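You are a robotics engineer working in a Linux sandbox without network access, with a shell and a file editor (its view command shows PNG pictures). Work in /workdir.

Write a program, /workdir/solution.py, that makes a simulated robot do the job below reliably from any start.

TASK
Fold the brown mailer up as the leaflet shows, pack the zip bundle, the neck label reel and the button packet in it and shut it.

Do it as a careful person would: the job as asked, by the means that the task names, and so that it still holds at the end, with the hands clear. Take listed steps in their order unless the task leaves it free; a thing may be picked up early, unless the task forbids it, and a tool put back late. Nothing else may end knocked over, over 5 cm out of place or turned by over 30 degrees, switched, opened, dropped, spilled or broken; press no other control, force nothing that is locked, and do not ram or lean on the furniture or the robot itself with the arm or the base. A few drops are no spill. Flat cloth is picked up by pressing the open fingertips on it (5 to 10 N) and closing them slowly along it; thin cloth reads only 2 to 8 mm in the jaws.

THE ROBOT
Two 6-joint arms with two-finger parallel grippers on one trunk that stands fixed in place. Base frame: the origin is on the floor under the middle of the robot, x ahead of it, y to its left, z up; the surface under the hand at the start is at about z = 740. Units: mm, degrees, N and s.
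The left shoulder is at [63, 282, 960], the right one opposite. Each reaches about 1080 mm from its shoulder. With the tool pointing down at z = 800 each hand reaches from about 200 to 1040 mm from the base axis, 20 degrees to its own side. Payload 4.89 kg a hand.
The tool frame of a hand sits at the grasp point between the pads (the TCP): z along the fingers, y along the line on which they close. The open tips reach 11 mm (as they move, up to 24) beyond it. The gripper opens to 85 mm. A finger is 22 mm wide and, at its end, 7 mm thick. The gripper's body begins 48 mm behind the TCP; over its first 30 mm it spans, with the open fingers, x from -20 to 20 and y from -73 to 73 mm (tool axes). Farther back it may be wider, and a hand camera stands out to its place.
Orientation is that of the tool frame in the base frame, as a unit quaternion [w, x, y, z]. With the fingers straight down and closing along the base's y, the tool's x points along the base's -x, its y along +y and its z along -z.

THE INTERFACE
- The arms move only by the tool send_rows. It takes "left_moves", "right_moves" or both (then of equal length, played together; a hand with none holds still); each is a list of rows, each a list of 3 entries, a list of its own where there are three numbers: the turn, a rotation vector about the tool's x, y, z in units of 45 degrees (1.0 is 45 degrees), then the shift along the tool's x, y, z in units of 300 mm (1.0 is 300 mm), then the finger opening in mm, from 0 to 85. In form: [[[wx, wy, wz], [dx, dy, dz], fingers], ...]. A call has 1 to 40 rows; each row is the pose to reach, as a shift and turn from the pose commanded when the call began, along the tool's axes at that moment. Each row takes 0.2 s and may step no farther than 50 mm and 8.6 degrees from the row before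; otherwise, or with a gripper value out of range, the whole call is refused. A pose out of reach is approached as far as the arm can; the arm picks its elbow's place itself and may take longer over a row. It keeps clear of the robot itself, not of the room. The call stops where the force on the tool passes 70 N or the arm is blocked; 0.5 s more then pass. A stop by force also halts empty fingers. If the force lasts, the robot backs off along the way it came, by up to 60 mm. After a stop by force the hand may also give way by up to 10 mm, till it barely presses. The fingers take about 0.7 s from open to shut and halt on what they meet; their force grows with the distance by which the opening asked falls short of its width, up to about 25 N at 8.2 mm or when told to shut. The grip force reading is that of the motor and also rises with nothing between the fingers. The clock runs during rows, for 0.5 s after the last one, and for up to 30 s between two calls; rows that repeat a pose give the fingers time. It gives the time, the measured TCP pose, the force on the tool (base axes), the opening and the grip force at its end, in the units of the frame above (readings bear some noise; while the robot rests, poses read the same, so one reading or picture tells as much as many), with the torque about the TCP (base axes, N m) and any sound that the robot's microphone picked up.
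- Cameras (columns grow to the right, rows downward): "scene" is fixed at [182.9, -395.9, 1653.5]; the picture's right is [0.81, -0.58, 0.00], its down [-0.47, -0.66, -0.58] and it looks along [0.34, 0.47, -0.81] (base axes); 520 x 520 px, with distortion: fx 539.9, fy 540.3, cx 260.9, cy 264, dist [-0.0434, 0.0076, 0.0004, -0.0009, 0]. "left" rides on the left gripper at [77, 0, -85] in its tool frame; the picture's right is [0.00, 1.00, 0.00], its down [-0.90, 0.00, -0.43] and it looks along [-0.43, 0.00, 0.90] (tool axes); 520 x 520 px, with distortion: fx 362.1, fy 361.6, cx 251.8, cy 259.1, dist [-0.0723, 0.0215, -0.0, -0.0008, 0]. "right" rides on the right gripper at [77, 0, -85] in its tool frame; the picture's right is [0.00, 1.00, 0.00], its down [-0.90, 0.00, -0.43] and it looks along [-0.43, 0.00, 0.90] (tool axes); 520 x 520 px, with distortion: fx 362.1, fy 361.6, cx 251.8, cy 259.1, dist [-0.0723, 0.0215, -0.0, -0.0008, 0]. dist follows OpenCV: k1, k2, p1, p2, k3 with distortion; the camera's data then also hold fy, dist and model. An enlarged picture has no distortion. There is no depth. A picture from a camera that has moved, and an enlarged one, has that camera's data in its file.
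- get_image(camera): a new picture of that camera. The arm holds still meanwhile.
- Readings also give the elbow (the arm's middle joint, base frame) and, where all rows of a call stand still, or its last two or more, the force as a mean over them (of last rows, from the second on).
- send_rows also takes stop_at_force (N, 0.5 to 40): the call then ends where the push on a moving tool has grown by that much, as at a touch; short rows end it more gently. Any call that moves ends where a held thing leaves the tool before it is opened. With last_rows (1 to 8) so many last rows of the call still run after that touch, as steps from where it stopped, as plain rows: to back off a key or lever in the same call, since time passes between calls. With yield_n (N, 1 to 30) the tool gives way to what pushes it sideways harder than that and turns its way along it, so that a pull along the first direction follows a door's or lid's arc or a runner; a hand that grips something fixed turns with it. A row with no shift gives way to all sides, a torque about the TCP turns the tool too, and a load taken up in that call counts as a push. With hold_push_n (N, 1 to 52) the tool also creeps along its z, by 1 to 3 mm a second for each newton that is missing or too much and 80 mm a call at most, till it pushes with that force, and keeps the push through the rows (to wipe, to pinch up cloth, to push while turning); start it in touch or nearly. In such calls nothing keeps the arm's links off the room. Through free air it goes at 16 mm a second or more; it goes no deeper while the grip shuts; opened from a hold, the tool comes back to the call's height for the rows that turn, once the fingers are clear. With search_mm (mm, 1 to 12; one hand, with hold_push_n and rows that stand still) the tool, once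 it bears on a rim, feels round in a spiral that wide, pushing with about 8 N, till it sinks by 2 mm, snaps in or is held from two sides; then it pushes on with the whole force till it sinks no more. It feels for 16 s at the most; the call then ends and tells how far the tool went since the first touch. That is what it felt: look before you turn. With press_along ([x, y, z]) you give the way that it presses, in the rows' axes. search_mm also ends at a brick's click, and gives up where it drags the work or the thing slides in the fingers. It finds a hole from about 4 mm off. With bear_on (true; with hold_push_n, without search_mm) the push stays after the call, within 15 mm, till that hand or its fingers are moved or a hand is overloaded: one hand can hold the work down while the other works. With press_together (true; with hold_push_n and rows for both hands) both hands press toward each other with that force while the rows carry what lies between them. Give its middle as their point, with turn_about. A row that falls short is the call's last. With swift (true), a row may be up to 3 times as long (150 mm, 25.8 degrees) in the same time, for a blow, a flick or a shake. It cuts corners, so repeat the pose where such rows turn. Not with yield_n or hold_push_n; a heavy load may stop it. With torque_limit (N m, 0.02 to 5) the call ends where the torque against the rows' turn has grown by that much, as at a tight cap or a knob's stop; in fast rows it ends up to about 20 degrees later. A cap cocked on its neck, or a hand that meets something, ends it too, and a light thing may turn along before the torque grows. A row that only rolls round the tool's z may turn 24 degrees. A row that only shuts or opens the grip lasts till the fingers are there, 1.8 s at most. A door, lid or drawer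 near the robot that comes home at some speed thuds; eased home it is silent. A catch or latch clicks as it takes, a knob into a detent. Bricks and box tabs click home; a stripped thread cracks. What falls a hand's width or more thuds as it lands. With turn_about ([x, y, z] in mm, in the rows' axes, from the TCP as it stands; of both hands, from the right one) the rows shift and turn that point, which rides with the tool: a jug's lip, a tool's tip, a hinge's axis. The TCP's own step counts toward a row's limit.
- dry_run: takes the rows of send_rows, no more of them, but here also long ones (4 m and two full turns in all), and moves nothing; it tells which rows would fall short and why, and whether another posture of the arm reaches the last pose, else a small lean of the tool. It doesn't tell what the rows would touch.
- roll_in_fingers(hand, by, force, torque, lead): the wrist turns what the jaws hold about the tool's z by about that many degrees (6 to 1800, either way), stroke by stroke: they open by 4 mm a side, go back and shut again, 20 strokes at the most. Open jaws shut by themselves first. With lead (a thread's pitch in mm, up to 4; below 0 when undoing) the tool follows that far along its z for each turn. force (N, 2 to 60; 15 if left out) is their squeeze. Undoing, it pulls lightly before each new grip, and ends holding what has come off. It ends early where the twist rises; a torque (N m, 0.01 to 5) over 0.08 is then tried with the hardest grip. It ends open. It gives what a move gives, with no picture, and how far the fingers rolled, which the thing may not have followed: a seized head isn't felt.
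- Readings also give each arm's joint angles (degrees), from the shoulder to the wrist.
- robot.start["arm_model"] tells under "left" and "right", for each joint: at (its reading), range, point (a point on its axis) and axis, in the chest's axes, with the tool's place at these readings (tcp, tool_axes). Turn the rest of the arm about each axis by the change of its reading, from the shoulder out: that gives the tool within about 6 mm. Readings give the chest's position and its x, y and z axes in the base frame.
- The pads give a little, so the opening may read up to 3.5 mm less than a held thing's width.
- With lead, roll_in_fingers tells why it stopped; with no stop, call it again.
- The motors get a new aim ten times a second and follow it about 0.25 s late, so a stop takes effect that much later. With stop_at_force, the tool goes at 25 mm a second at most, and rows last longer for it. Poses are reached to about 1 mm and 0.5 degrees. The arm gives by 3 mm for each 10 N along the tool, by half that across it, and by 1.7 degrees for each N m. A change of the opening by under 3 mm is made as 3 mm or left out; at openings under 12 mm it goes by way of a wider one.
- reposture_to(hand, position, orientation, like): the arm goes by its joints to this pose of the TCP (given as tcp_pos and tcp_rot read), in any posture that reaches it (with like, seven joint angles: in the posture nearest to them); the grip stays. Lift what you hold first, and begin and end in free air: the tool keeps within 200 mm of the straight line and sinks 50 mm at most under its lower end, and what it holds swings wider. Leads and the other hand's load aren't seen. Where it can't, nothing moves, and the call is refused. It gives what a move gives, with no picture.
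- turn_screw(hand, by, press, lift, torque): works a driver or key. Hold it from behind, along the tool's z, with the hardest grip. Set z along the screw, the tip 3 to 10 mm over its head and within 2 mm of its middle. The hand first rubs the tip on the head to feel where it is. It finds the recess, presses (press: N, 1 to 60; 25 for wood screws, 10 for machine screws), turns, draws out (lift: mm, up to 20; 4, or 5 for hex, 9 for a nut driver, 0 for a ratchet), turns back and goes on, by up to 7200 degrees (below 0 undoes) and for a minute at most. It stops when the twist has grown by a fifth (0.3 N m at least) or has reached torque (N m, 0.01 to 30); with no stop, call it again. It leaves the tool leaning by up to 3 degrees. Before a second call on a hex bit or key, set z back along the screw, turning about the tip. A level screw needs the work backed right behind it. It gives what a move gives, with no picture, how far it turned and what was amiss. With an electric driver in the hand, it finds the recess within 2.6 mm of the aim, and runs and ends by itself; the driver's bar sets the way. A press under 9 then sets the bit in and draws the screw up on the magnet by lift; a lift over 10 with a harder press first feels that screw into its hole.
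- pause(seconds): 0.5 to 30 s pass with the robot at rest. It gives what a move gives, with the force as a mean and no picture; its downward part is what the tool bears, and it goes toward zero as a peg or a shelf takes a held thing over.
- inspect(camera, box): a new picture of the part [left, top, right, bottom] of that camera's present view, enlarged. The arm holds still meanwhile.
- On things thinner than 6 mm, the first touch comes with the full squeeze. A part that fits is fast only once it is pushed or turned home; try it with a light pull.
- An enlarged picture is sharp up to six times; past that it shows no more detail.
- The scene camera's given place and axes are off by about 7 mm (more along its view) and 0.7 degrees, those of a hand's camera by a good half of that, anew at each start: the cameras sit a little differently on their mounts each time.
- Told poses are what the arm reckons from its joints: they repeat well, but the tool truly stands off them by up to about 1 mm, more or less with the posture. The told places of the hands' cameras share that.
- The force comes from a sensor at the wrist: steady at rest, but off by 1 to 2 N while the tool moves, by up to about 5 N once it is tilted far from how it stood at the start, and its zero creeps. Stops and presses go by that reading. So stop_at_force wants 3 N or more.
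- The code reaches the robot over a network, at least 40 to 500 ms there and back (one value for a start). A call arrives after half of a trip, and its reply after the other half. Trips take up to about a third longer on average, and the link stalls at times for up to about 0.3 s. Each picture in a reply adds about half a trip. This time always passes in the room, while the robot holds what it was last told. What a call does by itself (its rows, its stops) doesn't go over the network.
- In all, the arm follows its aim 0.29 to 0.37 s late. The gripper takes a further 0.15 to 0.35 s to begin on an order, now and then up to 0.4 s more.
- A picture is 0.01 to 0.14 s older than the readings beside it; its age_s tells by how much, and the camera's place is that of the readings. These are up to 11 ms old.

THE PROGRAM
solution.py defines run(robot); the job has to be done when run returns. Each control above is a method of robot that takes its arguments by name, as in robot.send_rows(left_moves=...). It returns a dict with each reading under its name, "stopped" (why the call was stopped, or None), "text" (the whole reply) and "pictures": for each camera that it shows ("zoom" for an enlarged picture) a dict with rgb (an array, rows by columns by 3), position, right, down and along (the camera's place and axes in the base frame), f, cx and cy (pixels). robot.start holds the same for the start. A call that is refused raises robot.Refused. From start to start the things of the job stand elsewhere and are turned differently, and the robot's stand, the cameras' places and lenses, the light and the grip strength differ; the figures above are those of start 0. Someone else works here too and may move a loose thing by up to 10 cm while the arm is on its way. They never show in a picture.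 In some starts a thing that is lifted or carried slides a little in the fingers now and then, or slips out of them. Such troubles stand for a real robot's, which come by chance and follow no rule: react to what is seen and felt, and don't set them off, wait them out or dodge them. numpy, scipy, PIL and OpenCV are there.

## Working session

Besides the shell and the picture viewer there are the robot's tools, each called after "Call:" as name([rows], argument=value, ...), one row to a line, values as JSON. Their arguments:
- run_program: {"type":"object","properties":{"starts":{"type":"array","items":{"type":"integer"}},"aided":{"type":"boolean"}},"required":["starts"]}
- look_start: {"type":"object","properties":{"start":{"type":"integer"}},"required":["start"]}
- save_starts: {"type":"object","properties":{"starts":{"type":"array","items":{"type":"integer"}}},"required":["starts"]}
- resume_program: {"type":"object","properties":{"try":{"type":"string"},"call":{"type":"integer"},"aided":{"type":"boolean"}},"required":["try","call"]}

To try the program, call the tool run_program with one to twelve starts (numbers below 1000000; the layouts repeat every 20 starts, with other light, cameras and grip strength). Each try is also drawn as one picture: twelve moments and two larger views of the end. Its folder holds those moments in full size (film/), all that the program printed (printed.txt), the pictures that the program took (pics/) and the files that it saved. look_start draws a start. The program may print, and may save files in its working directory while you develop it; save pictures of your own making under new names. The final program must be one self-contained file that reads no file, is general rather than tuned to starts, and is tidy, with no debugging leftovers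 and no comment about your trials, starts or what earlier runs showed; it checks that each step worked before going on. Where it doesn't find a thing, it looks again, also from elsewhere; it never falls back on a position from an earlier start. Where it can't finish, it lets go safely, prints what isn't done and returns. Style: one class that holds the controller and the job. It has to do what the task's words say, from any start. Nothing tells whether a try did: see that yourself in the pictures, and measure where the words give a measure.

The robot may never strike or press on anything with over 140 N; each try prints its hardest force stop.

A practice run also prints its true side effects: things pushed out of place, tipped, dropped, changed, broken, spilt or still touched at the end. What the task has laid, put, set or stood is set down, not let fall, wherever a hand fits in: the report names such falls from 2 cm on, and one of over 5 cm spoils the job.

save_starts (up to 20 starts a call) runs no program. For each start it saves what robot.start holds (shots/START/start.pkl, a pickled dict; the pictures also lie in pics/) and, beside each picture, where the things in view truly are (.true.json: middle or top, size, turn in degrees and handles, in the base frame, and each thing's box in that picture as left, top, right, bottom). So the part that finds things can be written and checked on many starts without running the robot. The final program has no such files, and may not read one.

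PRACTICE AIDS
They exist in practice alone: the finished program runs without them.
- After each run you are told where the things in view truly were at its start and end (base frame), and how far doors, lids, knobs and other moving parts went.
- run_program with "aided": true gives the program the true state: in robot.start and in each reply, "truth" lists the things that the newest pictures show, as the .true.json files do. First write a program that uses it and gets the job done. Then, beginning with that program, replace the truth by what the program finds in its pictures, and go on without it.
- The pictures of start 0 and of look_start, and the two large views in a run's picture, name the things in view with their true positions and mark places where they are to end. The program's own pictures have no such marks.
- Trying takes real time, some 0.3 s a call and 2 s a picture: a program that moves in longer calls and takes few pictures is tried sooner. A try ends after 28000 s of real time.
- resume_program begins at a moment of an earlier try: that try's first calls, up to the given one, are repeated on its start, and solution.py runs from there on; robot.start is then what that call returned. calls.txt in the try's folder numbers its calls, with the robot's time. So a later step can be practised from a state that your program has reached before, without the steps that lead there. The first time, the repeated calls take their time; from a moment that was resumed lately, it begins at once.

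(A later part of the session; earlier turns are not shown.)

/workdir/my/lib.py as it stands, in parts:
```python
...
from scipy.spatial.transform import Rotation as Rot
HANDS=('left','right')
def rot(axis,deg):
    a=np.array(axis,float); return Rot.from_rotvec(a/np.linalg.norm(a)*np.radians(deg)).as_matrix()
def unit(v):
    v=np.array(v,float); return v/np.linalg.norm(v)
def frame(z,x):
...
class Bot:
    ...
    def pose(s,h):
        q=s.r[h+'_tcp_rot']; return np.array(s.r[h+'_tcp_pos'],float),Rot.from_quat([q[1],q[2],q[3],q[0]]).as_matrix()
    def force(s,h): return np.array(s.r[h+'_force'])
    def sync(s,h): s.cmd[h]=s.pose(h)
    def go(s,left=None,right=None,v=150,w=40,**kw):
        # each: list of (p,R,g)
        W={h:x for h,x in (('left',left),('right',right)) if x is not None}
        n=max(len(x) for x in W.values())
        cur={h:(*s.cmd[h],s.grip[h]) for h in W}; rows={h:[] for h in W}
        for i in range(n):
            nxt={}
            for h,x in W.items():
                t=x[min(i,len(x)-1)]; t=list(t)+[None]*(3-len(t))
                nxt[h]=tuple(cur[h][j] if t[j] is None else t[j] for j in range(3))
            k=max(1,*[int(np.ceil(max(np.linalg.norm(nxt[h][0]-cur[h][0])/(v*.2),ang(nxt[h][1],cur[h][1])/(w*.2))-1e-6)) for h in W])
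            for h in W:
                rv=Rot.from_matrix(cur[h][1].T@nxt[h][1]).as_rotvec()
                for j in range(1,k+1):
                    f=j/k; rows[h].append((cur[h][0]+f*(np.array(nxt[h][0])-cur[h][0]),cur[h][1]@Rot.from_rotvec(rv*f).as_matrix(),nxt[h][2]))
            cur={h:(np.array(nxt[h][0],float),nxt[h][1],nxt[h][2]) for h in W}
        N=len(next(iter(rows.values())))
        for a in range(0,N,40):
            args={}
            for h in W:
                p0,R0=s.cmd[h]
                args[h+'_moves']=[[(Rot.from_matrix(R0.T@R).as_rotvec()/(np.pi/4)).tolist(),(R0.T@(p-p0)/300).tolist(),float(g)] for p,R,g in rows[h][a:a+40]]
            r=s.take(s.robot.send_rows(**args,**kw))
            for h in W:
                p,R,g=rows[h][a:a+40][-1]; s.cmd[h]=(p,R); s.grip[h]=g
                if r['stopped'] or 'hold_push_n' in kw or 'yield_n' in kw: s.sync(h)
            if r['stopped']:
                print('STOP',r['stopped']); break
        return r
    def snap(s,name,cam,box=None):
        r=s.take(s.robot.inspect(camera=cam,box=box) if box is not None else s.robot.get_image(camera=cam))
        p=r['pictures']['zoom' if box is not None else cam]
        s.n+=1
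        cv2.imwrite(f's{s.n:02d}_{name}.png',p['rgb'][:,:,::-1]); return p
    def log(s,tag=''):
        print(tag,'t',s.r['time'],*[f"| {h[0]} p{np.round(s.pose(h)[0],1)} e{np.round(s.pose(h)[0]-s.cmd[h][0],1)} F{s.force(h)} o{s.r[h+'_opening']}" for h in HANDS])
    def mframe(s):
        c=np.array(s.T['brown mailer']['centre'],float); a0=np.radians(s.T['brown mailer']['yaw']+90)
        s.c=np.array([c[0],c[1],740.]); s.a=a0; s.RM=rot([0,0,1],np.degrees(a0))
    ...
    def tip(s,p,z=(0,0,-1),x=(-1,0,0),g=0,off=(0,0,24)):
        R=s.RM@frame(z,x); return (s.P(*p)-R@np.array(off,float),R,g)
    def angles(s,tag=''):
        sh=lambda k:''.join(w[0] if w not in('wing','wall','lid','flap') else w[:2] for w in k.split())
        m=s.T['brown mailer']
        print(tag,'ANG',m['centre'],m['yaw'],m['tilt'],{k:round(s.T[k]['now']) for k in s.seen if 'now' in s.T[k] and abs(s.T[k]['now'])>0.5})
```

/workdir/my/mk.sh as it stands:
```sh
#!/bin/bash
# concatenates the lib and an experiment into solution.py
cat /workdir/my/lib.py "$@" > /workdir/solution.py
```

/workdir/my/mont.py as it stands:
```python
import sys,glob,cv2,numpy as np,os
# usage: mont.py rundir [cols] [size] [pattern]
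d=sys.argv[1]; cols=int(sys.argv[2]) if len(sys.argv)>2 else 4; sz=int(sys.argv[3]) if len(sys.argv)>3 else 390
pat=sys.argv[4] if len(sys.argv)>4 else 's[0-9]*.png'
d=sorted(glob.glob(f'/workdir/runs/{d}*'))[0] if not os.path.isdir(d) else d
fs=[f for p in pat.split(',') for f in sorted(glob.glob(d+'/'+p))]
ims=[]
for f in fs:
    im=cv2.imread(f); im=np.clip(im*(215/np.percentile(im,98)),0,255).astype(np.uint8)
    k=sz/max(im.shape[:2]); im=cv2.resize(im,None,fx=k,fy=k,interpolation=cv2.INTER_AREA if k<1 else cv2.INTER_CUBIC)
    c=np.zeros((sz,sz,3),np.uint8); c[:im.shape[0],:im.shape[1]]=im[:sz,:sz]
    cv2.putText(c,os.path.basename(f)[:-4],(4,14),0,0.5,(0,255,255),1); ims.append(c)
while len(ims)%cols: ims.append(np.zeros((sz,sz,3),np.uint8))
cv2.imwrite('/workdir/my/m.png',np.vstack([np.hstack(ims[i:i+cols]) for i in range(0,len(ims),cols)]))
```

Call:
run_program(starts=[1], aided=true)

```text
start 1: the program ran to its end; ended at 42 s after 20 calls; force stops 0; side effects: trims box is still touched; picture: runs/004_start1/film.png
truly, at the start (base frame, mm): brown mailer middle [522.0, 34.0, 741.0], turned -99.0 degrees; zip bundle middle [428.0, 399.0, 748.0], turned 126.0 degrees; brown mailer inside top [526.0, 34.0, 743.0], turned -99.0 degrees; neck label reel middle [400.0, -248.0, 748.0], turned -98.0 degrees; button packet middle [542.0, -274.0, 748.0], turned 82.0 degrees; brown mailer right lid wing middle [681.0, -99.0, 741.0], turned to 0.0 degrees (shut 90.0, open 0.0); brown mailer right back ear middle [592.0, -91.0, 741.0], turned to 0.0 degrees (shut 90.0, open 0.0); brown mailer right inner wall middle [491.0, -169.0, 741.0], turned to 0.0 degrees (shut 90.0, open 0.0); brown mailer right wall top middle [497.0, -132.0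, 741.0], turned to 0.0 degrees (shut 90.0, open 0.0); brown mailer right outer wall middle [503.0, -93.0, 741.0], turned to -0.0 degrees (shut 90.0, open 0.0); brown mailer lid middle [698.0, 8.0, 741.0], turned to -0.0 degrees (shut 90.0, open 0.0); brown mailer tuck flap middle [781.0, -5.0, 741.0], turned to -0.0 degrees (shut 90.0, open 0.0); brown mailer back wall middle [611.0, 21.0, 741.0], turned to -0.0 degrees (shut 90.0, open 0.0); brown mailer left inner wall middle [553.0, 238.0, 741.0], turned to 0.0 degrees (shut 90.0, open 0.0); brown mailer left wall top middle [547.0, 200.0, 741.0], turned to 0.0 degrees (shut 90.0, open 0.0); brown mailer left back ear middle [626.0, 134.0, 741.0], turned to 0.0 degrees (shut 90.0, open 0.0)
truly, at the end (base frame, mm): brown mailer middle [522.0, 34.0, 741.0], turned -99.0 degrees; zip bundle middle [428.0, 399.0, 748.0], turned 126.0 degrees; brown mailer inside top [526.0, 33.0, 743.0], turned -99.0 degrees; button packet middle [542.0, -274.0, 748.0], turned 82.0 degrees; brown mailer back wall middle [611.0, 20.0, 741.0], turned to 0.0 degrees (shut 90.0, open 0.0); brown mailer left back ear middle [627.0, 133.0, 741.0], turned to 0.0 degrees (shut 90.0, open 0.0); brown mailer left outer wall middle [542.0, 162.0, 741.0], turned to 0.0 degrees (shut 90.0, open 0.0); brown mailer front wall middle [434.0, 47.0, 742.0], turned to -0.0 degrees (shut 90.0, open 0.0); brown mailer right front ear middle [418.0, -65.0, 742.0], turned to 0.0 degrees (shut 90.0, open 0.0); brown mailer left wall top middle [548.0, 200.0, 742.0], turned to -0.0 degrees (shut 90.0, open 0.0); brown mailer left front ear middle [452.0, 160.0, 742.0], turned to 0.0 degrees (shut 90.0, open 0.0); brown mailer lid middle [698.0, 7.0,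 741.0], turned to -0.0 degrees (shut 90.0, open 0.0); brown mailer left lid wing middle [714.0, 114.0, 741.0], turned to 0.0 degrees (shut 90.0, open 0.0); brown mailer left inner wall middle [553.0, 238.0, 742.0], turned to -0.0 degrees (shut 90.0, open 0.0); brown mailer right back ear middle [592.0, -92.0, 742.0], turned to 0.0 degrees (shut 90.0, open 0.0); brown mailer right outer wall middle [503.0, -94.0, 742.0], turned to -0.0 degrees (shut 90.0, open 0.0)
truly, parts that move: brown mailer right lid wing turns from 90 (shut) to 0 (open) degrees: 0 at the start, 0 to 0 on the way, 0 at the end; brown mailer right back ear turns from 90 (shut) to 0 (open) degrees: 0 at the start, 0 to 0 on the way, 0 at the end; brown mailer right inner wall turns from 90 (shut) to 0 (open) degrees: 0 at the start, 0 to 0 on the way, 0 at the end; brown mailer right wall top turns from 90 (shut) to 0 (open) degrees: 0 at the start, 0 to 0 on the way, 0 at the end; brown mailer right outer wall turns from 90 (shut) to 0 (open) degrees: -0 at the start, -0 to -0 on the way, -0 at the end; brown mailer lid turns from 90 (shut) to 0 (open) degrees: -0 at the start, -0 to -0 on the way, -0 at the end; brown mailer tuck flap turns from 90 (shut) to 0 (open) degrees: -0 at the start, -0 to -0 on the way, -0 at the end; brown mailer back wall turns from 90 (shut) to 0 (open) degrees: -0 at the start, -0 to -0 on the way, 0 at the end
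1331.9]
right joints allow a turn about the tool's z of: [210.0, -130.0]
chest position: [-0.4, 0.1, 960.1]
chest axes: [[1.0, 0.0, 0.0003], [0.0, 1.0, -0.0001], [-0.0003, 0.0001, 1.0]]
stopped in row 9 (right hand): the force on the tool changed by as much as was asked; the commanded pose now lies on the row's line, as far along as the tool got
table t 12.5 | l p[565.2  80.5 768.6] e[ 0.  -0.1  0. ] F[-3.4  5.9 15.8] o0.0 | r p[382.5  14.9 765.1] e[ 0.1 -0.7  0.1] F[-0.3 -0.1  0.1] o0.0
STOP stopped in row 9 (right hand): the force on the tool changed by as much as was asked; the commanded pose now lies on the row's line, as far along as the tool got
edge t 15.2 | l p[565.2  80.4 768.6] e[ 0.  -0.2  0. ] F[-3.4  6.1 15.8] o0.0 | r p[389.1  14.2 766.6] e[0. 0. 0.] F[1.2 0.2 1.8] o0.0
edge at [-128.16637806  -40.34636955   26.6       ]
 ANG [522.0, 34.0, 741.0] -99.0 0 {}
3 t 17.1 | l p[565.2  80.4 768.6] e[ 0.  -0.2  0. ] F[-3.5  6.  15.8] o0.0 | r p[388.5  14.1 768.5] e[-1.4  0.  -1.8] F[-0.4 -0.1  0. ] o0.0
 ANG [522.0, 34.0, 741.0] -99.0 0 {}
6 t 18.3 | l p[565.2  80.4 768.6] e[ 0.  -0.2  0. ] F[-3.4  5.9 16.1] o0.0 | r p[389.1  14.4 772.7] e[-1.1  0.4 -1.3] F[-0.4  0.4 -0.9] o0.0
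 ANG [522.0, 34.0, 741.0] -99.0 0 {}
10 t 19.8 | l p[565.2  80.4 768.6] e[ 0.  -0.2  0. ] F[-3.4  5.8 15.9] o0.0 | r p[389.8  14.4 776.8] e[-1.1  0.5 -2.1] F[-0.4 -0.7 -0.5] o0.0
 ANG [522.0, 34.0, 741.0] -99.0 0 {}
15 t 21.2 | l p[565.2  80.3 768.6] e[ 0.  -0.3  0. ] F[-3.2  5.8 16. ] o0.0 | r p[390.9  13.6 782.7] e[-1.3 -0.1 -2.3] F[-0.1  0.4 -0.1] o0.0
 ANG [522.0, 34.0, 741.0] -99.0 0 {}
20 t 22.7 | l p[565.2  80.3 768.6] e[ 0.  -0.3  0. ] F[-3.2  5.6 15.9] o0.0 | r p[393.2  13.5 788.9] e[-0.8  0.1 -2. ] F[-0.5  0.1 -0.4] o0.0
 ANG [522.0, 34.0, 741.0] -99.0 0 {}
30 t 24.5 | l p[565.2  80.3 768.6] e[ 0.  -0.3  0. ] F[-3.   5.4 15.6] o0.0 | r p[398.3  12.7 800. ] e[-0.9  0.1 -2.1] F[-0.5 -0.4 -0.8] o0.0
 ANG [522.0, 34.0, 741.0] -99.0 0 {}
40 t 26.4 | l p[565.2  80.3 768.6] e[ 0.  -0.3  0. ] F[-3.2  5.4 15.9] o0.0 | r p[406.   11.5 810.4] e[-0.2  0.  -1.8] F[-0.1 -0.1 -0.6] o0.0
 ANG [522.0, 34.0, 741.0] -99.0 0 {}
 ANG [522.0, 34.0, 741.0] -99.0 0 {}
rel t 29.7 | l p[565.3  80.2 768.6] e[ 0.1 -0.4  0. ] F[-3.2  5.2 15.9] o0.0 | r p[376.1  16.8 810.8] e[-0.5  0.6 -1.4] F[ 0.4 -0.1  0.2] o0.0
 ANG [522.0, 34.0, 741.0] -99.0 0 {}
 ANG [522.0, 34.0, 741.0] -99.0 0 {}
 ANG [522.0, 34.0, 741.0] -99.0 0 {}
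 ANG [522.0, 34.0, 741.0] -99.0 0 {}
 ANG [522.0, 34.0, 741.0] -99.0 0 {}
```

```bash
cd /workdir; cat runs/004*/printed.txt; python3 my/mont.py 004 3 390
```

```text
[522.  34. 740.] -0.15707963267948966
above t 4.3 | l p[565.1  80.8 773.4] e[-0.2  0.3 -0.6] F[-1.8  0.4  0.7] o0.0 | r p[382.3  14.9 776.2] e[-0.1 -0.7  0.2] F[-0.5  0.5  0.5] o0.0
STOP stopped in row 6 (left hand): the force on the tool changed by as much as was asked; the commanded pose now lies on the row's line, as far along as the tool got
hold t 6.4 | l p[565.2  80.4 769.3] e[0. 0. 0.] F[-1.7  0.5  2.8] o0.0 | r p[382.2  14.8 776.2] e[-0.2 -0.8  0.2] F[-0.4  0.2  0.4] o0.0
hold t 8.5 | l p[565.2  80.6 768.6] e[0. 0. 0.] F[-3.3  6.4 15.8] o0.0 | r p[382.   14.8 776.3] e[-0.4 -0.8  0.3] F[-0.5  0.4  0.1] o0.0
STOP stopped in row 9 (right hand): the force on the tool changed by as much as was asked; the commanded pose now lies on the row's line, as far along as the tool got
table t 11.2 | l p[565.2  80.5 768.6] e[ 0.  -0.1  0. ] F[-3.6  6.  16.3] o0.0 | r p[382.1  15.  764. ] e[0. 0. 0.] F[ 0.2 -0.1  0.5] o0.0
time: 11.2
left_tcp_pos: [565.2, 80.5, 768.6]
left_tcp_rot: [0.012, 0.73, 0.653, -0.2]
left_force: [-3.6, 6.0, 16.3]
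left_still pressing with: 15
left_moment: [0.16, -0.2, 0.11]
left_opening: 0.0
left_grip_force: 23.4
left_joint angles: [13.2, 36.9, 0.0, 100.3, 124.6, 70.5, -85.3]
left_elbow: [307.0, 355.0, 1300.1]
right_tcp_pos: [382.1, 15.0, 764.0]
right_tcp_rot: [0.001, -0.651, 0.759, -0.002]
right_force: [0.2, -0.1, 0.5]
right_moment: [0.01, 0.0, 0.0]
right_opening: 0.0
right_grip_force: 22.6
right_joint angles: [39.2, 29.1, 0.0, 117.1, 146.3, 90.2, -42.0]
right_elbow: [216.1, -284.0, 1331.9]
right joints allow a turn about the tool's z of: [210.0, -130.0]
chest position: [-0.4, 0.1, 960.1]
chest axes: [[1.0, 0.0, 0.0003], [0.0, 1.0, -0.0001], [-0.0003, 0.0001, 1.0]]
stopped in row 9 (right hand): the force on the tool changed by as much as was asked; the commanded pose now lies on the row's line, as far along as the tool got
table t 12.5 | l p[565.2  80.5 768.6] e[ 0.  -0.1  0. ] F[-3.4  5.9 15.8] o0.0 | r p[382.5  14.9 765.1] e[ 0.1 -0.7  0.1] F[-0.3 -0.1  0.1] o0.0
STOP stopped in row 9 (right hand): the force on the tool changed by as much as was asked; the commanded pose now lies on the row's line, as far along as the tool got
edge t 15.2 | l p[565.2  80.4 768.6] e[ 0.  -0.2  0. ] F[-3.4  6.1 15.8] o0.0 | r p[389.1  14.2 766.6] e[0. 0. 0.] F[1.2 0.2 1.8] o0.0
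edge at [-128.16637806  -40.34636955   26.6       ]
 ANG [522.0, 34.0, 741.0] -99.0 0 {}
3 t 17.1 | l p[565.2  80.4 768.6] e[ 0.  -0.2  0. ] F[-3.5  6.  15.8] o0.0 | r p[388.5  14.1 768.5] e[-1.4  0.  -1.8] F[-0.4 -0.1  0. ] o0.0
 ANG [522.0, 34.0, 741.0] -99.0 0 {}
6 t 18.3 | l p[565.2  80.4 768.6] e[ 0.  -0.2  0. ] F[-3.4  5.9 16.1] o0.0 | r p[389.1  14.4 772.7] e[-1.1  0.4 -1.3] F[-0.4  0.4 -0.9] o0.0
 ANG [522.0, 34.0, 741.0] -99.0 0 {}
10 t 19.8 | l p[565.2  80.4 768.6] e[ 0.  -0.2  0. ] F[-3.4  5.8 15.9] o0.0 | r p[389.8  14.4 776.8] e[-1.1  0.5 -2.1] F[-0.4 -0.7 -0.5] o0.0
 ANG [522.0, 34.0, 741.0] -99.0 0 {}
15 t 21.2 | l p[565.2  80.3 768.6] e[ 0.  -0.3  0. ] F[-3.2  5.8 16. ] o0.0 | r p[390.9  13.6 782.7] e[-1.3 -0.1 -2.3] F[-0.1  0.4 -0.1] o0.0
 ANG [522.0, 34.0, 741.0] -99.0 0 {}
20 t 22.7 | l p[565.2  80.3 768.6] e[ 0.  -0.3  0. ] F[-3.2  5.6 15.9] o0.0 | r p[393.2  13.5 788.9] e[-0.8  0.1 -2. ] F[-0.5  0.1 -0.4] o0.0
 ANG [522.0, 34.0, 741.0] -99.0 0 {}
30 t 24.5 | l p[565.2  80.3 768.6] e[ 0.  -0.3  0. ] F[-3.   5.4 15.6] o0.0 | r p[398.3  12.7 800. ] e[-0.9  0.1 -2.1] F[-0.5 -0.4 -0.8] o0.0
 ANG [522.0, 34.0, 741.0] -99.0 0 {}
40 t 26.4 | l p[565.2  80.3 768.6] e[ 0.  -0.3  0. ] F[-3.2  5.4 15.9] o0.0 | r p[406.   11.5 810.4] e[-0.2  0.  -1.8] F[-0.1 -0.1 -0.6] o0.0
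 ANG [522.0, 34.0, 741.0] -99.0 0 {}
 ANG [522.0, 34.0, 741.0] -99.0 0 {}
rel t 29.7 | l p[565.3  80.2 768.6] e[ 0.1 -0.4  0. ] F[-3.2  5.2 15.9] o0.0 | r p[376.1  16.8 810.8] e[-0.5  0.6 -1.4] F[ 0.4 -0.1  0.2] o0.0
 ANG [522.0, 34.0, 741.0] -99.0 0 {}
 ANG [522.0, 34.0, 741.0] -99.0 0 {}
 ANG [522.0, 34.0, 741.0] -99.0 0 {}
 ANG [522.0, 34.0, 741.0] -99.0 0 {}
 ANG [522.0, 34.0, 741.0] -99.0 0 {}
```

```bash
cd /workdir; python3 - <<'E'
s=open('my/lib.py').read()
s=s.replace("HANDS=('left','right')","HANDS=('left','right')\nLOG=open('log.txt','w',buffering=1)\n_p=print\ndef print(*a): _p(*a,file=LOG)\nnp.set_printoptions(suppress=True,precision=1,linewidth=200)")
s=s.replace("""                if r['stopped'] or 'hold_push_n' in kw or 'yield_n' in kw: s.sync(h)
""","""                if r['stopped']:
                    m=s.pose(h); pts=[st[h]]+[x[:2] for x in rows[h][a:a+40]]; best=None
                    for (pa,Ra),(pb,Rb) in zip(pts,pts[1:]):
                        d=pb-pa; f=np.clip((m[0]-pa)@d/max(d@d,1e-9),0,1); q=pa+f*d; e=np.linalg.norm(q-m[0])
                        if best is None or e<best[0]: best=(e,q,Ra@Rot.from_rotvec(f*Rot.from_matrix(Ra.T@Rb).as_rotvec()).as_matrix())
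                    s.cmd[h]=best[1:]
                elif 'hold_push_n' in kw or 'yield_n' in kw: s.sync(h)
""").replace("            args={}\n","            args={}; st=dict(s.cmd)\n").replace("print('STOP',r['stopped'])","print('STOP',r['stopped'][:70])")
s=s.replace("""    def log(s,tag=''):
        print(tag,'t',s.r['time'],*[f"| {h[0]} p{np.round(s.pose(h)[0],1)} e{np.round(s.pose(h)[0]-s.cmd[h][0],1)} F{s.force(h)} o{s.r[h+'_opening']}" for h in HANDS])""",
"""    def log(s,tag='',hs=HANDS):
        M=s.RM.T
        print(tag,*[f"| {h[0]} p{M@(s.pose(h)[0]-s.c)} e{M@(s.pose(h)[0]-s.cmd[h][0])} F{M@s.force(h)} o{s.r[h+'_opening']}" for h in hs if h],s.angs())
    def angs(s):
        sh=lambda k:''.join({'wing':'Wing','wall':'','lid':'Lid','flap':'Flap','ear':'e','outer':'O','inner':'I','top':'T'}.get(w,w[0]) for w in k.split())
        return ' '.join(f"{sh(k)}={s.T[k]['now']:.0f}" for k in sorted(s.seen) if 'now' in s.T[k] and abs(s.T[k]['now'])>0.5)""")
open('my/lib.py','w').write(s)
E
cat > my/e2.py <<'E'
def run(robot):
    b=Bot(robot); b.mframe(); R=['right']
    zl=(-0.25,-0.35,-1)
    b.go(left=[b.tip((30,55,120),zl,(0,1,0)),b.tip((30,55,12),zl,(0,1,0))],right=[b.tip((-137,-40,120),x=(0,-1,0)),b.tip((-137,-40,12),x=(0,-1,0))])
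    b.go(left=[b.tip((30,55,-5),zl,(0,1,0))],v=10,stop_at_force=8)
    b.go(left=[(None,)]*5,hold_push_n=15,bear_on=True)
    b.snap('edge','scene',[220,290,290,360]); print(b.seen)
    for name,z,x,g,off,v0 in (('yface',(0,0,-1),(0,-1,0),0,(0,-6.5,24),-40),('inner',(0.06,0,-1),(0,-1,0),85,(0,42.5,11),-60),('xface',(0,0,-1),(-1,0,0),0,(-11,0,24),-30)):
        T=lambda u,zz:b.tip((u,v0,zz),z,x,g,off)
        print(name,T(0,0)[1].round(1)[:,1])
        b.go(right=[T(-130,40)]); b.go(right=[T(-130,6)])
        b.go(right=[T(-130,-5)],v=5,stop_at_force=4); b.log('table',R)
        z0=(b.cmd['right'][0]-T(-130,0)[0])[2]+0.1; print('z0',z0)
        for u in np.arange(-127,-119,1.):
            b.go(right=[T(u,z0)]*3,v=10); b.log(u,R)
            if (b.RM.T@b.force('right'))[0]<-4: break
        for a in (2,5,10,20):
            r=np.radians(a)
            b.go(right=[T(u+71*(1-np.cos(r)),z0+71*np.sin(r))]*3,v=20); b.log(f'a{a}',R)
        b.snap(name,'scene',[220,290,290,360]); b.log('pic',R)
        b.go(right=[T(-135,z0+24)],v=20); b.log('rel',R)
        b.go(right=[T(-135,50)])
E
my/mk.sh my/e2.py
```

```text
(no output)
```

Call:
run_program(starts=[1], aided=true)

```text
start 1: the program ran to its end; ended at 101 s after 57 calls; force stops 0; side effects: trims box is still touched; picture: runs/005_start1/film.png
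truly, at the start (base frame, mm): brown mailer middle [522.0, 34.0, 741.0], turned -99.0 degrees; zip bundle middle [428.0, 399.0, 748.0], turned 126.0 degrees; brown mailer inside top [526.0, 34.0, 743.0], turned -99.0 degrees; neck label reel middle [400.0, -248.0, 748.0], turned -98.0 degrees; button packet middle [542.0, -274.0, 748.0], turned 82.0 degrees; brown mailer right lid wing middle [681.0, -99.0, 741.0], turned to 0.0 degrees (shut 90.0, open 0.0); brown mailer right back ear middle [592.0, -91.0, 741.0], turned to 0.0 degrees (shut 90.0, open 0.0); brown mailer right inner wall middle [491.0, -169.0, 741.0], turned to 0.0 degrees (shut 90.0, open 0.0); brown mailer right wall top middle [497.0, -132.0, 741.0], turned to 0.0 degrees (shut 90.0, open 0.0); brown mailer right outer wall middle [503.0, -93.0, 741.0], turned to -0.0 degrees (shut 90.0, open 0.0); brown mailer lid middle [698.0, 8.0, 741.0], turned to -0.0 degrees (shut 90.0, open 0.0); brown mailer tuck flap middle [781.0, -5.0, 741.0], turned to -0.0 degrees (shut 90.0, open 0.0); brown mailer back wall middle [611.0, 21.0, 741.0], turned to -0.0 degrees (shut 90.0, open 0.0); brown mailer left inner wall middle [553.0, 238.0, 741.0], turned to 0.0 degrees (shut 90.0, open 0.0); brown mailer left wall top middle [547.0, 200.0, 741.0], turned to 0.0 degrees (shut 90.0, open 0.0); brown mailer left back ear middle [626.0, 134.0, 741.0], turned to 0.0 degrees (shut 90.0, open 0.0)
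truly, at the end (base frame, mm): brown mailer middle [524.0, 32.0, 741.0], turned -97.0 degrees; zip bundle middle [428.0, 399.0, 748.0], turned 126.0 degrees; brown mailer inside top [528.0, 32.0, 743.0], turned -97.0 degrees; button packet middle [542.0, -274.0, 748.0], turned 82.0 degrees; brown mailer left back ear middle [626.0, 134.0, 741.0], turned to 0.0 degrees (shut 90.0, open 0.0); brown mailer left outer wall middle [541.0, 160.0, 741.0], turned to 0.0 degrees (shut 90.0, open 0.0); brown mailer back wall middle [613.0, 21.0, 741.0], turned to 0.0 degrees (shut 90.0, open 0.0); brown mailer front wall middle [436.0, 44.0, 742.0], turned to 0.9 degrees (shut 90.0, open 0.0); brown mailer left wall top middle [546.0, 199.0, 742.0], turned to -0.0 degrees (shut 90.0, open 0.0); brown mailer right front ear middle [422.0, -69.0, 742.0], turned to -0.0 degrees (shut 90.0, open 0.0); brown mailer left front ear middle [452.0, 157.0, 742.0], turned to -0.0 degrees (shut 90.0, open 0.0); brown mailer left inner wall middle [551.0, 237.0, 742.0], turned to -0.0 degrees (shut 90.0, open 0.0); brown mailer left lid wing middle [714.0, 117.0, 741.0], turned to 0.0 degrees (shut 90.0, open 0.0); brown mailer lid middle [700.0, 10.0, 741.0], turned to -0.0 degrees (shut 90.0, open 0.0); brown mailer right back ear middle [597.0, -92.0, 742.0], turned to 0.0 degrees (shut 90.0, open 0.0); brown mailer right outer wall middle [508.0, -96.0, 742.0], turned to -0.0 degrees (shut 90.0, open 0.0)
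truly, parts that move: brown mailer right lid wing turns from 90 (shut) to 0 (open) degrees: 0 at the start, 0 to 0 on the way, 0 at the end; brown mailer right back ear turns from 90 (shut) to 0 (open) degrees: 0 at the start, 0 to 0 on the way, 0 at the end; brown mailer right inner wall turns from 90 (shut) to 0 (open) degrees: 0 at the start, 0 to 0 on the way, 0 at the end; brown mailer right wall top turns from 90 (shut) to 0 (open) degrees: 0 at the start, 0 to 0 on the way, 0 at the end; brown mailer right outer wall turns from 90 (shut) to 0 (open) degrees: -0 at the start, -0 to -0 on the way, -0 at the end; brown mailer lid turns from 90 (shut) to 0 (open) degrees: -0 at the start, -0 to -0 on the way, -0 at the end; brown mailer tuck flap turns from 90 (shut) to 0 (open) degrees: -0 at the start, -0 to -0 on the way, -0 at the end; brown mailer back wall turns from 90 (shut) to 0 (open) degrees: -0 at the start, -0 to -0 on the way, 0 at the end
```

```bash
cd /workdir; cat runs/005*/log.txt; python3 my/mont.py 005 4 390
```

```text
STOP stopped in row 6 (left hand): the force on the tool changed by as much
['brown mailer', 'zip bundle', 'inside', 'neck label reel', 'button packet', 'front wall', 'left back ear', 'left outer wall', 'back wall', 'right front ear', 'left wall top', 'left front ear', 'left inner wall', 'left lid wing', 'lid', 'right outer wall']
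yface [-1.   0.2  0. ]
STOP stopped in row 9 (right hand): the force on the tool changed by as muc
table | r p[-137.3  -40.4   23.9] e[-0.8 -0.4  0. ] F[0.2 0.  0.4] o0.0 
z0 -2.273181642920008e-14
-127.0 | r p[-133.8  -40.    24.3] e[-0.3 -0.   0.3] F[-0.6 -0.1 -0.3] o0.0 
-126.0 | r p[-132.9  -40.7   24.5] e[-0.4 -0.7  0.5] F[-0.5 -0.2  0.2] o0.0 
-125.0 | r p[-132.2  -40.5   23.9] e[-0.7 -0.5 -0.1] F[-1.2  0.2  1.1] o0.0 
-124.0 | r p[-130.8  -40.5   24. ] e[-0.3 -0.5  0. ] F[-0.6 -0.1  0.1] o0.0 
-123.0 | r p[-130.   -40.2   24.4] e[-0.5 -0.2  0.4] F[-1.5 -0.1  0.4] o0.0 
-122.0 | r p[-129.8  -40.3   24.4] e[-1.3 -0.3  0.4] F[-3.4 -0.9 -0.4] o0.0 
-121.0 | r p[-129.3  -40.7   24.3] e[-1.8 -0.7  0.3] F[-4.2 -1.6 -0.1] o0.0 
a2 | r p[-128.9  -41.1   25.8] e[-1.4 -1.1 -0.7] F[-4.7 -1.4 -0.6] o0.0 f=1
a5 | r p[-127.9  -39.9   29.9] e[-0.7  0.1 -0.3] F[-0.3  0.1 -0.6] o0.0 f=1
a10 | r p[-127.5  -39.9   36.3] e[-1.1  0.1 -0. ] F[-0.9  0.4 -0.1] o0.0 f=1
a20 | r p[-124.1  -40.4   48. ] e[-0.9 -0.4 -0.3] F[-0.3 -0.2 -1.1] o0.0 f=1
pic | r p[-124.1  -40.4   48. ] e[-0.9 -0.4 -0.3] F[-0.3 -0.2 -1.1] o0.0 f=1
rel | r p[-141.8  -40.3   47.8] e[-0.3 -0.3 -0.2] F[ 0.  -0.2  0.2] o0.0 f=1
inner [-1.   0.2 -0.1]
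STOP stopped in row 11 (right hand): the force on the tool changed by as mu
table | r p[-89.1 -60.   13.6] e[-0.9  0.   0. ] F[-0.2  0.8  1.3] o84.7 f=1
z0 0.17432434393876975
-127.0 | r p[-85.1 -60.4  13.8] e[ 0.1 -0.4  0.1] F[-1.1 -0.1  2. ] o85.1 f=1
-126.0 | r p[-85.1 -60.4  13.8] e[-0.9 -0.4  0.1] F[-1.7  0.3  2.3] o85.1 f=1
-125.0 | r p[-83.9 -60.1  13.7] e[-0.7 -0.1  0. ] F[-1.8  0.1  2.6] o85.1 f=1
-124.0 | r p[-83.5 -59.9  13.7] e[-1.2  0.1  0. ] F[-2.4  0.5  2.6] o85.1 f=1
-123.0 | r p[-82.1 -59.7  13.8] e[-0.8  0.3  0.1] F[-2.8 -0.   3.7] o85.1 f=1
-122.0 | r p[-80.8 -60.3  13.6] e[-0.5 -0.3 -0.1] F[-3.   1.   3.1] o85.1 f=1
-121.0 | r p[-80.7 -60.2  13.6] e[-1.4 -0.2 -0.1] F[-3.3 -0.2  2.9] o85.1 f=1
-120.0 | r p[-80.5 -60.1  13.4] e[-2.2 -0.1 -0.3] F[-5.6 -0.3  3.1] o85.1 f=1
a2 | r p[-79.6 -60.6  14.9] e[-1.4 -0.6 -1.3] F[-3.3 -0.7 -0.9] o85.1 f=2
a5 | r p[-78.5 -59.8  19.4] e[-0.5  0.2 -0.5] F[-0.3 -0.1 -0.3] o84.7 f=1
a10 | r p[-77.9 -59.8  25.5] e[-0.7  0.2 -0.5] F[-0.1 -0.3 -0.2] o84.7 f=1
a20 | r p[-74.  -60.4  37.4] e[-0.  -0.4 -0.6] F[ 0.2 -0.2 -0.4] o84.7 f=1
pic | r p[-74.  -60.4  37.4] e[-0.  -0.4 -0.6] F[ 0.2 -0.2 -0.4] o84.7 f=1
rel | r p[-93.5 -60.5  36.6] e[-0.3 -0.5 -1.1] F[ 0.7  0.1 -0.2] o84.7 f=1
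xface [0.2 1.  0. ]
STOP stopped in row 8 (right hand): the force on the tool changed by as muc
table | r p[-142.   -31.    23.7] e[-1. -1.  0.] F[-0.2 -0.3  0.2] o0.0 f=1
z0 -0.19999999999995452
-127.0 | r p[-138.5  -30.2   24.4] e[-0.5 -0.2  0.6] F[-0.5 -0.6  0.2] o0.0 f=1
-126.0 | r p[-137.4  -30.4   24.6] e[-0.4 -0.4  0.8] F[-0.9 -0.   0.4] o0.0 f=1
-125.0 | r p[-137.   -30.3   24.6] e[-1.  -0.3  0.8] F[-0.4  0.  -0.1] o0.0 f=1
-124.0 | r p[-135.7  -30.1   23.9] e[-0.7 -0.1  0.1] F[-0.6 -0.3  0.4] o0.0 f=1
-123.0 | r p[-134.7  -30.    24.2] e[-0.7 -0.   0.4] F[-0.6 -0.1 -0.3] o0.0 f=1
-122.0 | r p[-133.9  -29.8   24.1] e[-0.9  0.2  0.3] F[-0.5  0.1  0.3] o0.0 f=1
-121.0 | r p[-132.8  -30.4   24.5] e[-0.8 -0.4  0.7] F[-1.9 -0.6  0. ] o0.0 f=1
-120.0 | r p[-132.8  -30.4   24.5] e[-1.8 -0.4  0.7] F[-3.2 -0.4 -0.4] o0.0 f=1
a2 | r p[-132.6  -30.4   26. ] e[-1.6 -0.4 -0.3] F[-3.7 -1.3 -0.3] o0.0 f=2
a5 | r p[-131.2  -30.1   30.4] e[-0.5 -0.1  0.4] F[-0.   0.2  0.1] o0.0 f=1
a10 | r p[-130.6  -30.6   35.6] e[-0.7 -0.6 -0.5] F[ 0.1 -0.3 -0.4] o0.0 f=1
a20 | r p[-127.6  -30.2   48.2] e[-0.9 -0.2  0.1] F[-0.3  0.2 -0.8] o0.0 f=1
pic | r p[-127.6  -30.2   48.2] e[-0.9 -0.2  0.1] F[-0.3  0.2 -0.8] o0.0 f=1
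rel | r p[-146.3  -29.9   47.6] e[-0.3  0.1 -0.2] F[ 0.2 -0.1  0.1] o0.0 f=1
```

```bash
cd /workdir
cat > my/e2.py <<'E'
def run(robot):
    b=Bot(robot); b.mframe(); R=['right']
    zl=(-0.25,-0.35,-1)
    b.go(left=[b.tip((35,-25,120),zl,(0,1,0)),b.tip((35,-25,12),zl,(0,1,0))],right=[b.tip((-137,-30,120),x=(0,-1,0)),b.tip((-137,-30,12),x=(0,-1,0))])
    b.go(left=[b.tip((35,-25,-5),zl,(0,1,0))],v=10,stop_at_force=8)
    b.go(left=[(None,)]*5,hold_push_n=25,bear_on=True)
    b.snap('edge','scene',[220,290,290,360]); print(b.seen)
    for name,z,x,g,off,v0,F in (('yface',(0,0,-1),(0,-1,0),0,(0,-6.5,24),-30,6),('yface',(0,0,-1),(0,-1,0),0,(0,-6.5,24),-30,10)):
        T=lambda u,zz:b.tip((u,v0,zz),z,x,g,off)
        b.go(right=[T(-130,40)]); b.go(right=[T(-130,6)])
        b.go(right=[T(-130,-5)],v=5,stop_at_force=4); b.log('table',R)
        z0=(b.cmd['right'][0]-T(-130,0)[0])[2]+0.1; print('z0',z0)
        b.go(right=[T(-124,z0)])
        al=(b.cmd['right'][1].T@b.RM@np.array([1,0,0.])).tolist()
        b.go(right=[(None,)]*6,hold_push_n=F,press_along=al); b.log('push',R)
        for dz in (3,4,6,8,10):
            p,Rr=b.cmd['right']
            b.go(right=[(p+[0,0,dz],)],v=10,hold_push_n=F,press_along=al); b.log(dz,R)
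            if abs(b.T['front wall']['now'])<2 and dz>3: break
        b.snap(name,'scene',[220,290,290,360]); b.log('pic',R); b.angles()
        p,Rr=b.cmd['right']
        b.go(right=[(p+b.RM@[-20,0,0],)],v=20); b.log('rel',R)
        b.go(right=[T(-140,50)]); b.log('rel',R)
        if b.T['front wall']['now']>4: break
E
my/mk.sh my/e2.py
```

```text
(no output)
```

Call:
run_program(starts=[1], aided=true)

```text
start 1: the program ran to its end; ended at 47 s after 26 calls; force stops 0; side effects: trims box is still touched; picture: runs/006_start1/film.png
truly, at the start (base frame, mm): brown mailer middle [522.0, 34.0, 741.0], turned -99.0 degrees; zip bundle middle [428.0, 399.0, 748.0], turned 126.0 degrees; brown mailer inside top [526.0, 34.0, 743.0], turned -99.0 degrees; neck label reel middle [400.0, -248.0, 748.0], turned -98.0 degrees; button packet middle [542.0, -274.0, 748.0], turned 82.0 degrees; brown mailer right lid wing middle [681.0, -99.0, 741.0], turned to 0.0 degrees (shut 90.0, open 0.0); brown mailer right back ear middle [592.0, -91.0, 741.0], turned to 0.0 degrees (shut 90.0, open 0.0); brown mailer right inner wall middle [491.0, -169.0, 741.0], turned to 0.0 degrees (shut 90.0, open 0.0); brown mailer right wall top middle [497.0, -132.0, 741.0], turned to 0.0 degrees (shut 90.0, open 0.0); brown mailer right outer wall middle [503.0, -93.0, 741.0], turned to -0.0 degrees (shut 90.0, open 0.0); brown mailer lid middle [698.0, 8.0, 741.0], turned to -0.0 degrees (shut 90.0, open 0.0); brown mailer tuck flap middle [781.0, -5.0, 741.0], turned to -0.0 degrees (shut 90.0, open 0.0); brown mailer back wall middle [611.0, 21.0, 741.0], turned to -0.0 degrees (shut 90.0, open 0.0); brown mailer left inner wall middle [553.0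, 238.0, 741.0], turned to 0.0 degrees (shut 90.0, open 0.0); brown mailer left wall top middle [547.0, 200.0, 741.0], turned to 0.0 degrees (shut 90.0, open 0.0); brown mailer left back ear middle [626.0, 134.0, 741.0], turned to 0.0 degrees (shut 90.0, open 0.0)
truly, at the end (base frame, mm): brown mailer middle [523.0, 33.0, 741.0], turned -99.0 degrees; zip bundle middle [428.0, 399.0, 748.0], turned 126.0 degrees; brown mailer inside top [527.0, 32.0, 743.0], turned -99.0 degrees; button packet middle [542.0, -274.0, 748.0], turned 82.0 degrees; brown mailer back wall middle [612.0, 20.0, 742.0], turned to 0.0 degrees (shut 90.0, open 0.0); brown mailer front wall middle [435.0, 46.0, 742.0], turned to 0.1 degrees (shut 90.0, open 0.0); brown mailer right back ear middle [593.0, -93.0, 742.0], turned to 0.0 degrees (shut 90.0, open 0.0); brown mailer right outer wall middle [504.0, -94.0, 742.0], turned to 0.0 degrees (shut 90.0, open 0.0); brown mailer right front ear middle [419.0, -66.0, 742.0], turned to -0.0 degrees (shut 90.0, open 0.0); brown mailer lid middle [699.0, 6.0, 742.0], turned to -0.0 degrees (shut 90.0, open 0.0); brown mailer left back ear middle [627.0, 133.0, 742.0], turned to 0.0 degrees (shut 90.0, open 0.0); brown mailer left outer wall middle [542.0, 161.0, 742.0], turned to 0.0 degrees (shut 90.0, open 0.0); brown mailer right wall top middle [498.0, -133.0, 742.0], turned to -0.0 degrees (shut 90.0, open 0.0); brown mailer right lid wing middle [682.0, -101.0, 742.0], turned to 0.0 degrees (shut 90.0, open 0.0); brown mailer left front ear middle [453.0, 159.0, 742.0], turned to 0.0 degrees (shut 90.0, open 0.0); brown mailer left lid wing middle [714.0, 114.0, 742.0], turned to -0.0 degrees (shut 90.0, open 0.0)
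truly, parts that move: brown mailer right lid wing turns from 90 (shut) to 0 (open) degrees: 0 at the start, 0 to 0 on the way, 0 at the end; brown mailer right back ear turns from 90 (shut) to 0 (open) degrees: 0 at the start, 0 to 0 on the way, 0 at the end; brown mailer right inner wall turns from 90 (shut) to 0 (open) degrees: 0 at the start, 0 to 0 on the way, 0 at the end; brown mailer right wall top turns from 90 (shut) to 0 (open) degrees: 0 at the start, 0 to 0 on the way, -0 at the end; brown mailer right outer wall turns from 90 (shut) to 0 (open) degrees: -0 at the start, -0 to -0 on the way, 0 at the end; brown mailer lid turns from 90 (shut) to 0 (open) degrees: -0 at the start, -0 to -0 on the way, -0 at the end; brown mailer tuck flap turns from 90 (shut) to 0 (open) degrees: -0 at the start, -0 to -0 on the way, -0 at the end; brown mailer back wall turns from 90 (shut) to 0 (open) degrees: -0 at the start, -0 to -0 on the way, 0 at the end
```

```bash
cd /workdir; cat runs/006*/log.txt; python3 my/mont.py 006 4 390
```

```text
STOP stopped in row 6 (left hand): the force on the tool changed by as much
['brown mailer', 'zip bundle', 'inside', 'neck label reel', 'button packet', 'back wall', 'front wall', 'right front ear', 'right back ear', 'right outer wall', 'lid', 'left back ear', 'left outer wall', 'left front ear', 'right wall top', 'right lid wing']
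STOP stopped in row 10 (right hand): the force on the tool changed by as mu
table | r p[-137.8  -30.8   23.9] e[-1.3 -0.8  0. ] F[ 0.1 -0.1  0.8] o0.0 
z0 -2.273181642920008e-14
push | r p[-128.8  -30.2   25.9] e[0. 0. 0.] F[-4.2 -0.6  5.7] o0.0 
3 | r p[-127.6  -30.2   26.9] e[0. 0. 0.] F[-0.2 -0.5 -0.2] o0.0 
4 | r p[-124.5  -30.3   30.8] e[0. 0. 0.] F[-0.1 -0.  -0.2] o0.0 
pic | r p[-124.5  -30.3   30.8] e[0. 0. 0.] F[-0.1 -0.  -0.2] o0.0 
 ANG [522.0, 34.0, 741.0] -99.0 0 {}
rel | r p[-144.2  -30.3   31.3] e[0.3 0.  0.5] F[ 0.2 -0.3 -0.3] o0.0 
rel | r p[-145.5  -29.9   74.1] e[1.  0.1 0.1] F[ 0.  -0.2 -0.5] o0.0 
STOP stopped in row 8 (right hand): the force on the tool changed by as muc
table | r p[-136.3  -30.6   23.9] e[ 0.2 -0.6  0. ] F[ 0.  -0.2  0.6] o0.0 
z0 -2.273181642920008e-14
push | r p[-129.2  -30.9   24.2] e[0. 0. 0.] F[-8.7 -1.3  1.8] o0.0 
3 | r p[-128.6  -30.8   25.9] e[0. 0. 0.] F[-7.5  0.  -0.6] o0.0 f=1
4 | r p[-128.4  -31.    30.1] e[0. 0. 0.] F[-7.2  0.9 -1. ] o0.0 f=5
6 | r p[-127.3  -31.1   35.7] e[0. 0. 0.] F[-6.4  0.4 -1.3] o0.0 f=9
8 | r p[-122.4  -29.9   45.2] e[0. 0. 0.] F[-0.6  0.2 -0.3] o0.0 
pic | r p[-122.4  -29.9   45.2] e[0. 0. 0.] F[-0.6  0.2 -0.3] o0.0 
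 ANG [523.0, 33.0, 741.0] -99.0 0 {}
rel | r p[-143.1  -30.5   44.6] e[-0.7 -0.5 -0.6] F[-0.2  0.9 -0.1] o0.0 
rel | r p[-147.5  -31.2   73.8] e[-1.  -1.2 -0.2] F[-0.6 -0.2 -0.8] o0.0 
```

```bash
cd /workdir
cat > my/e3.py <<'E'
def run(robot):
    b=Bot(robot); b.mframe(); b.c=np.array([600,-250,740.]); b.RM=np.eye(3)
    def probe(tag,z,x,g,off):
        T=lambda zz:b.tip((80,-150,zz),z,x,g,off)
        b.go(right=[T(25)]); b.go(right=[T(5)]+[T(5)]*2); f0=b.force('right')
        b.go(right=[T(-8)],v=4,stop_at_force=3)
        p,R=b.pose('right'); print(tag,'tcpz %.1f'%(p[2]-740),'down in tool',np.round(-R[2]*100),'expected %.1f'%(T(0)[0][2]-740),'F',b.force('right')-f0,b.r['right_opening'])
        b.go(right=[T(25)])
    for a in (0,15,30,45,60):
        s,c=np.sin(np.radians(a)),np.cos(np.radians(a))
        probe(f'closed y {a}',(0,s,-c),(-1,0,0),0,(0,0,24))
    for a in (45,30,15,3):
        s,c=np.sin(np.radians(a)),np.cos(np.radians(a))
        probe(f'open y {a}',(0,s,-c),(-1,0,0),85,(0,-42.5,11))
    for a in (15,30,45):
        s,c=np.sin(np.radians(a)),np.cos(np.radians(a))
        probe(f'closed x {a}',(s,0,-c),(1,0,0) if 0 else (-1,0,0),0,(11,0,24))
E
sed -i 's/for a in (15,30,45):/for a in (15,30):/' my/e3.py; my/mk.sh my/e3.py
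```

```text
(no output)
```

Call:
run_program(starts=[1], aided=true)

```text
start 1: the program ran to its end; ended at 78 s after 44 calls; force stops 1, the hardest at 70 N; side effects: none; picture: runs/007_start1/film.png
truly, at the start (base frame, mm): brown mailer middle [522.0, 34.0, 741.0], turned -99.0 degrees; zip bundle middle [428.0, 399.0, 748.0], turned 126.0 degrees; brown mailer inside top [526.0, 34.0, 743.0], turned -99.0 degrees; neck label reel middle [400.0, -248.0, 748.0], turned -98.0 degrees; button packet middle [542.0, -274.0, 748.0], turned 82.0 degrees; brown mailer right lid wing middle [681.0, -99.0, 741.0], turned to 0.0 degrees (shut 90.0, open 0.0); brown mailer right back ear middle [592.0, -91.0, 741.0], turned to 0.0 degrees (shut 90.0, open 0.0); brown mailer right inner wall middle [491.0, -169.0, 741.0], turned to 0.0 degrees (shut 90.0, open 0.0); brown mailer right wall top middle [497.0, -132.0, 741.0], turned to 0.0 degrees (shut 90.0, open 0.0); brown mailer right outer wall middle [503.0, -93.0, 741.0], turned to -0.0 degrees (shut 90.0, open 0.0); brown mailer lid middle [698.0, 8.0, 741.0], turned to -0.0 degrees (shut 90.0, open 0.0); brown mailer tuck flap middle [781.0, -5.0, 741.0], turned to -0.0 degrees (shut 90.0, open 0.0); brown mailer back wall middle [611.0, 21.0, 741.0], turned to -0.0 degrees (shut 90.0, open 0.0); brown mailer left inner wall middle [553.0, 238.0, 741.0], turned to 0.0 degrees (shut 90.0, open 0.0); brown mailer left wall top middle [547.0, 200.0, 741.0], turned to 0.0 degrees (shut 90.0, open 0.0); brown mailer left back ear middle [626.0, 134.0, 741.0], turned to 0.0 degrees (shut 90.0, open 0.0)
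truly, at the end (base frame, mm): brown mailer middle [522.0, 34.0, 741.0], turned -99.0 degrees; zip bundle middle [428.0, 399.0, 748.0], turned 126.0 degrees; brown mailer inside top [526.0, 34.0, 743.0], turned -99.0 degrees; neck label reel middle [400.0, -248.0, 748.0], turned -98.0 degrees; button packet middle [542.0, -274.0, 748.0], turned 82.0 degrees; brown mailer right inner wall middle [491.0, -169.0, 741.0], turned to 0.0 degrees (shut 90.0, open 0.0); brown mailer right lid wing middle [681.0, -99.0, 741.0], turned to 0.0 degrees (shut 90.0, open 0.0); brown mailer right back ear middle [592.0, -91.0, 741.0], turned to 0.0 degrees (shut 90.0, open 0.0); brown mailer right wall top middle [497.0, -132.0, 741.0], turned to 0.0 degrees (shut 90.0, open 0.0); brown mailer left inner wall middle [553.0, 238.0, 741.0], turned to 0.0 degrees (shut 90.0, open 0.0); brown mailer right outer wall middle [503.0, -93.0, 741.0], turned to -0.0 degrees (shut 90.0, open 0.0); brown mailer left wall top middle [547.0, 200.0, 741.0], turned to 0.0 degrees (shut 90.0, open 0.0); brown mailer left back ear middle [626.0, 134.0, 741.0], turned to 0.0 degrees (shut 90.0, open 0.0); brown mailer left lid wing middle [714.0, 115.0, 741.0], turned to 0.0 degrees (shut 90.0, open 0.0); brown mailer left outer wall middle [542.0, 162.0, 741.0], turned to -0.0 degrees (shut 90.0, open 0.0); brown mailer lid middle [698.0, 8.0, 741.0], turned to -0.0 degrees (shut 90.0, open 0.0)
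truly, parts that move: brown mailer right lid wing turns from 90 (shut) to 0 (open) degrees: 0 at the start, 0 to 0 on the way, 0 at the end; brown mailer right back ear turns from 90 (shut) to 0 (open) degrees: 0 at the start, 0 to 0 on the way, 0 at the end; brown mailer right inner wall turns from 90 (shut) to 0 (open) degrees: 0 at the start, 0 to 0 on the way, 0 at the end; brown mailer right wall top turns from 90 (shut) to 0 (open) degrees: 0 at the start, 0 to 0 on the way, 0 at the end; brown mailer right outer wall turns from 90 (shut) to 0 (open) degrees: -0 at the start, -0 to -0 on the way, -0 at the end; brown mailer lid turns from 90 (shut) to 0 (open) degrees: -0 at the start, -0 to -0 on the way, -0 at the end; brown mailer tuck flap turns from 90 (shut) to 0 (open) degrees: -0 at the start, -0 to -0 on the way, -0 at the end; brown mailer back wall turns from 90 (shut) to 0 (open) degrees: -0 at the start, -0 to -0 on the way, -0 at the end
```

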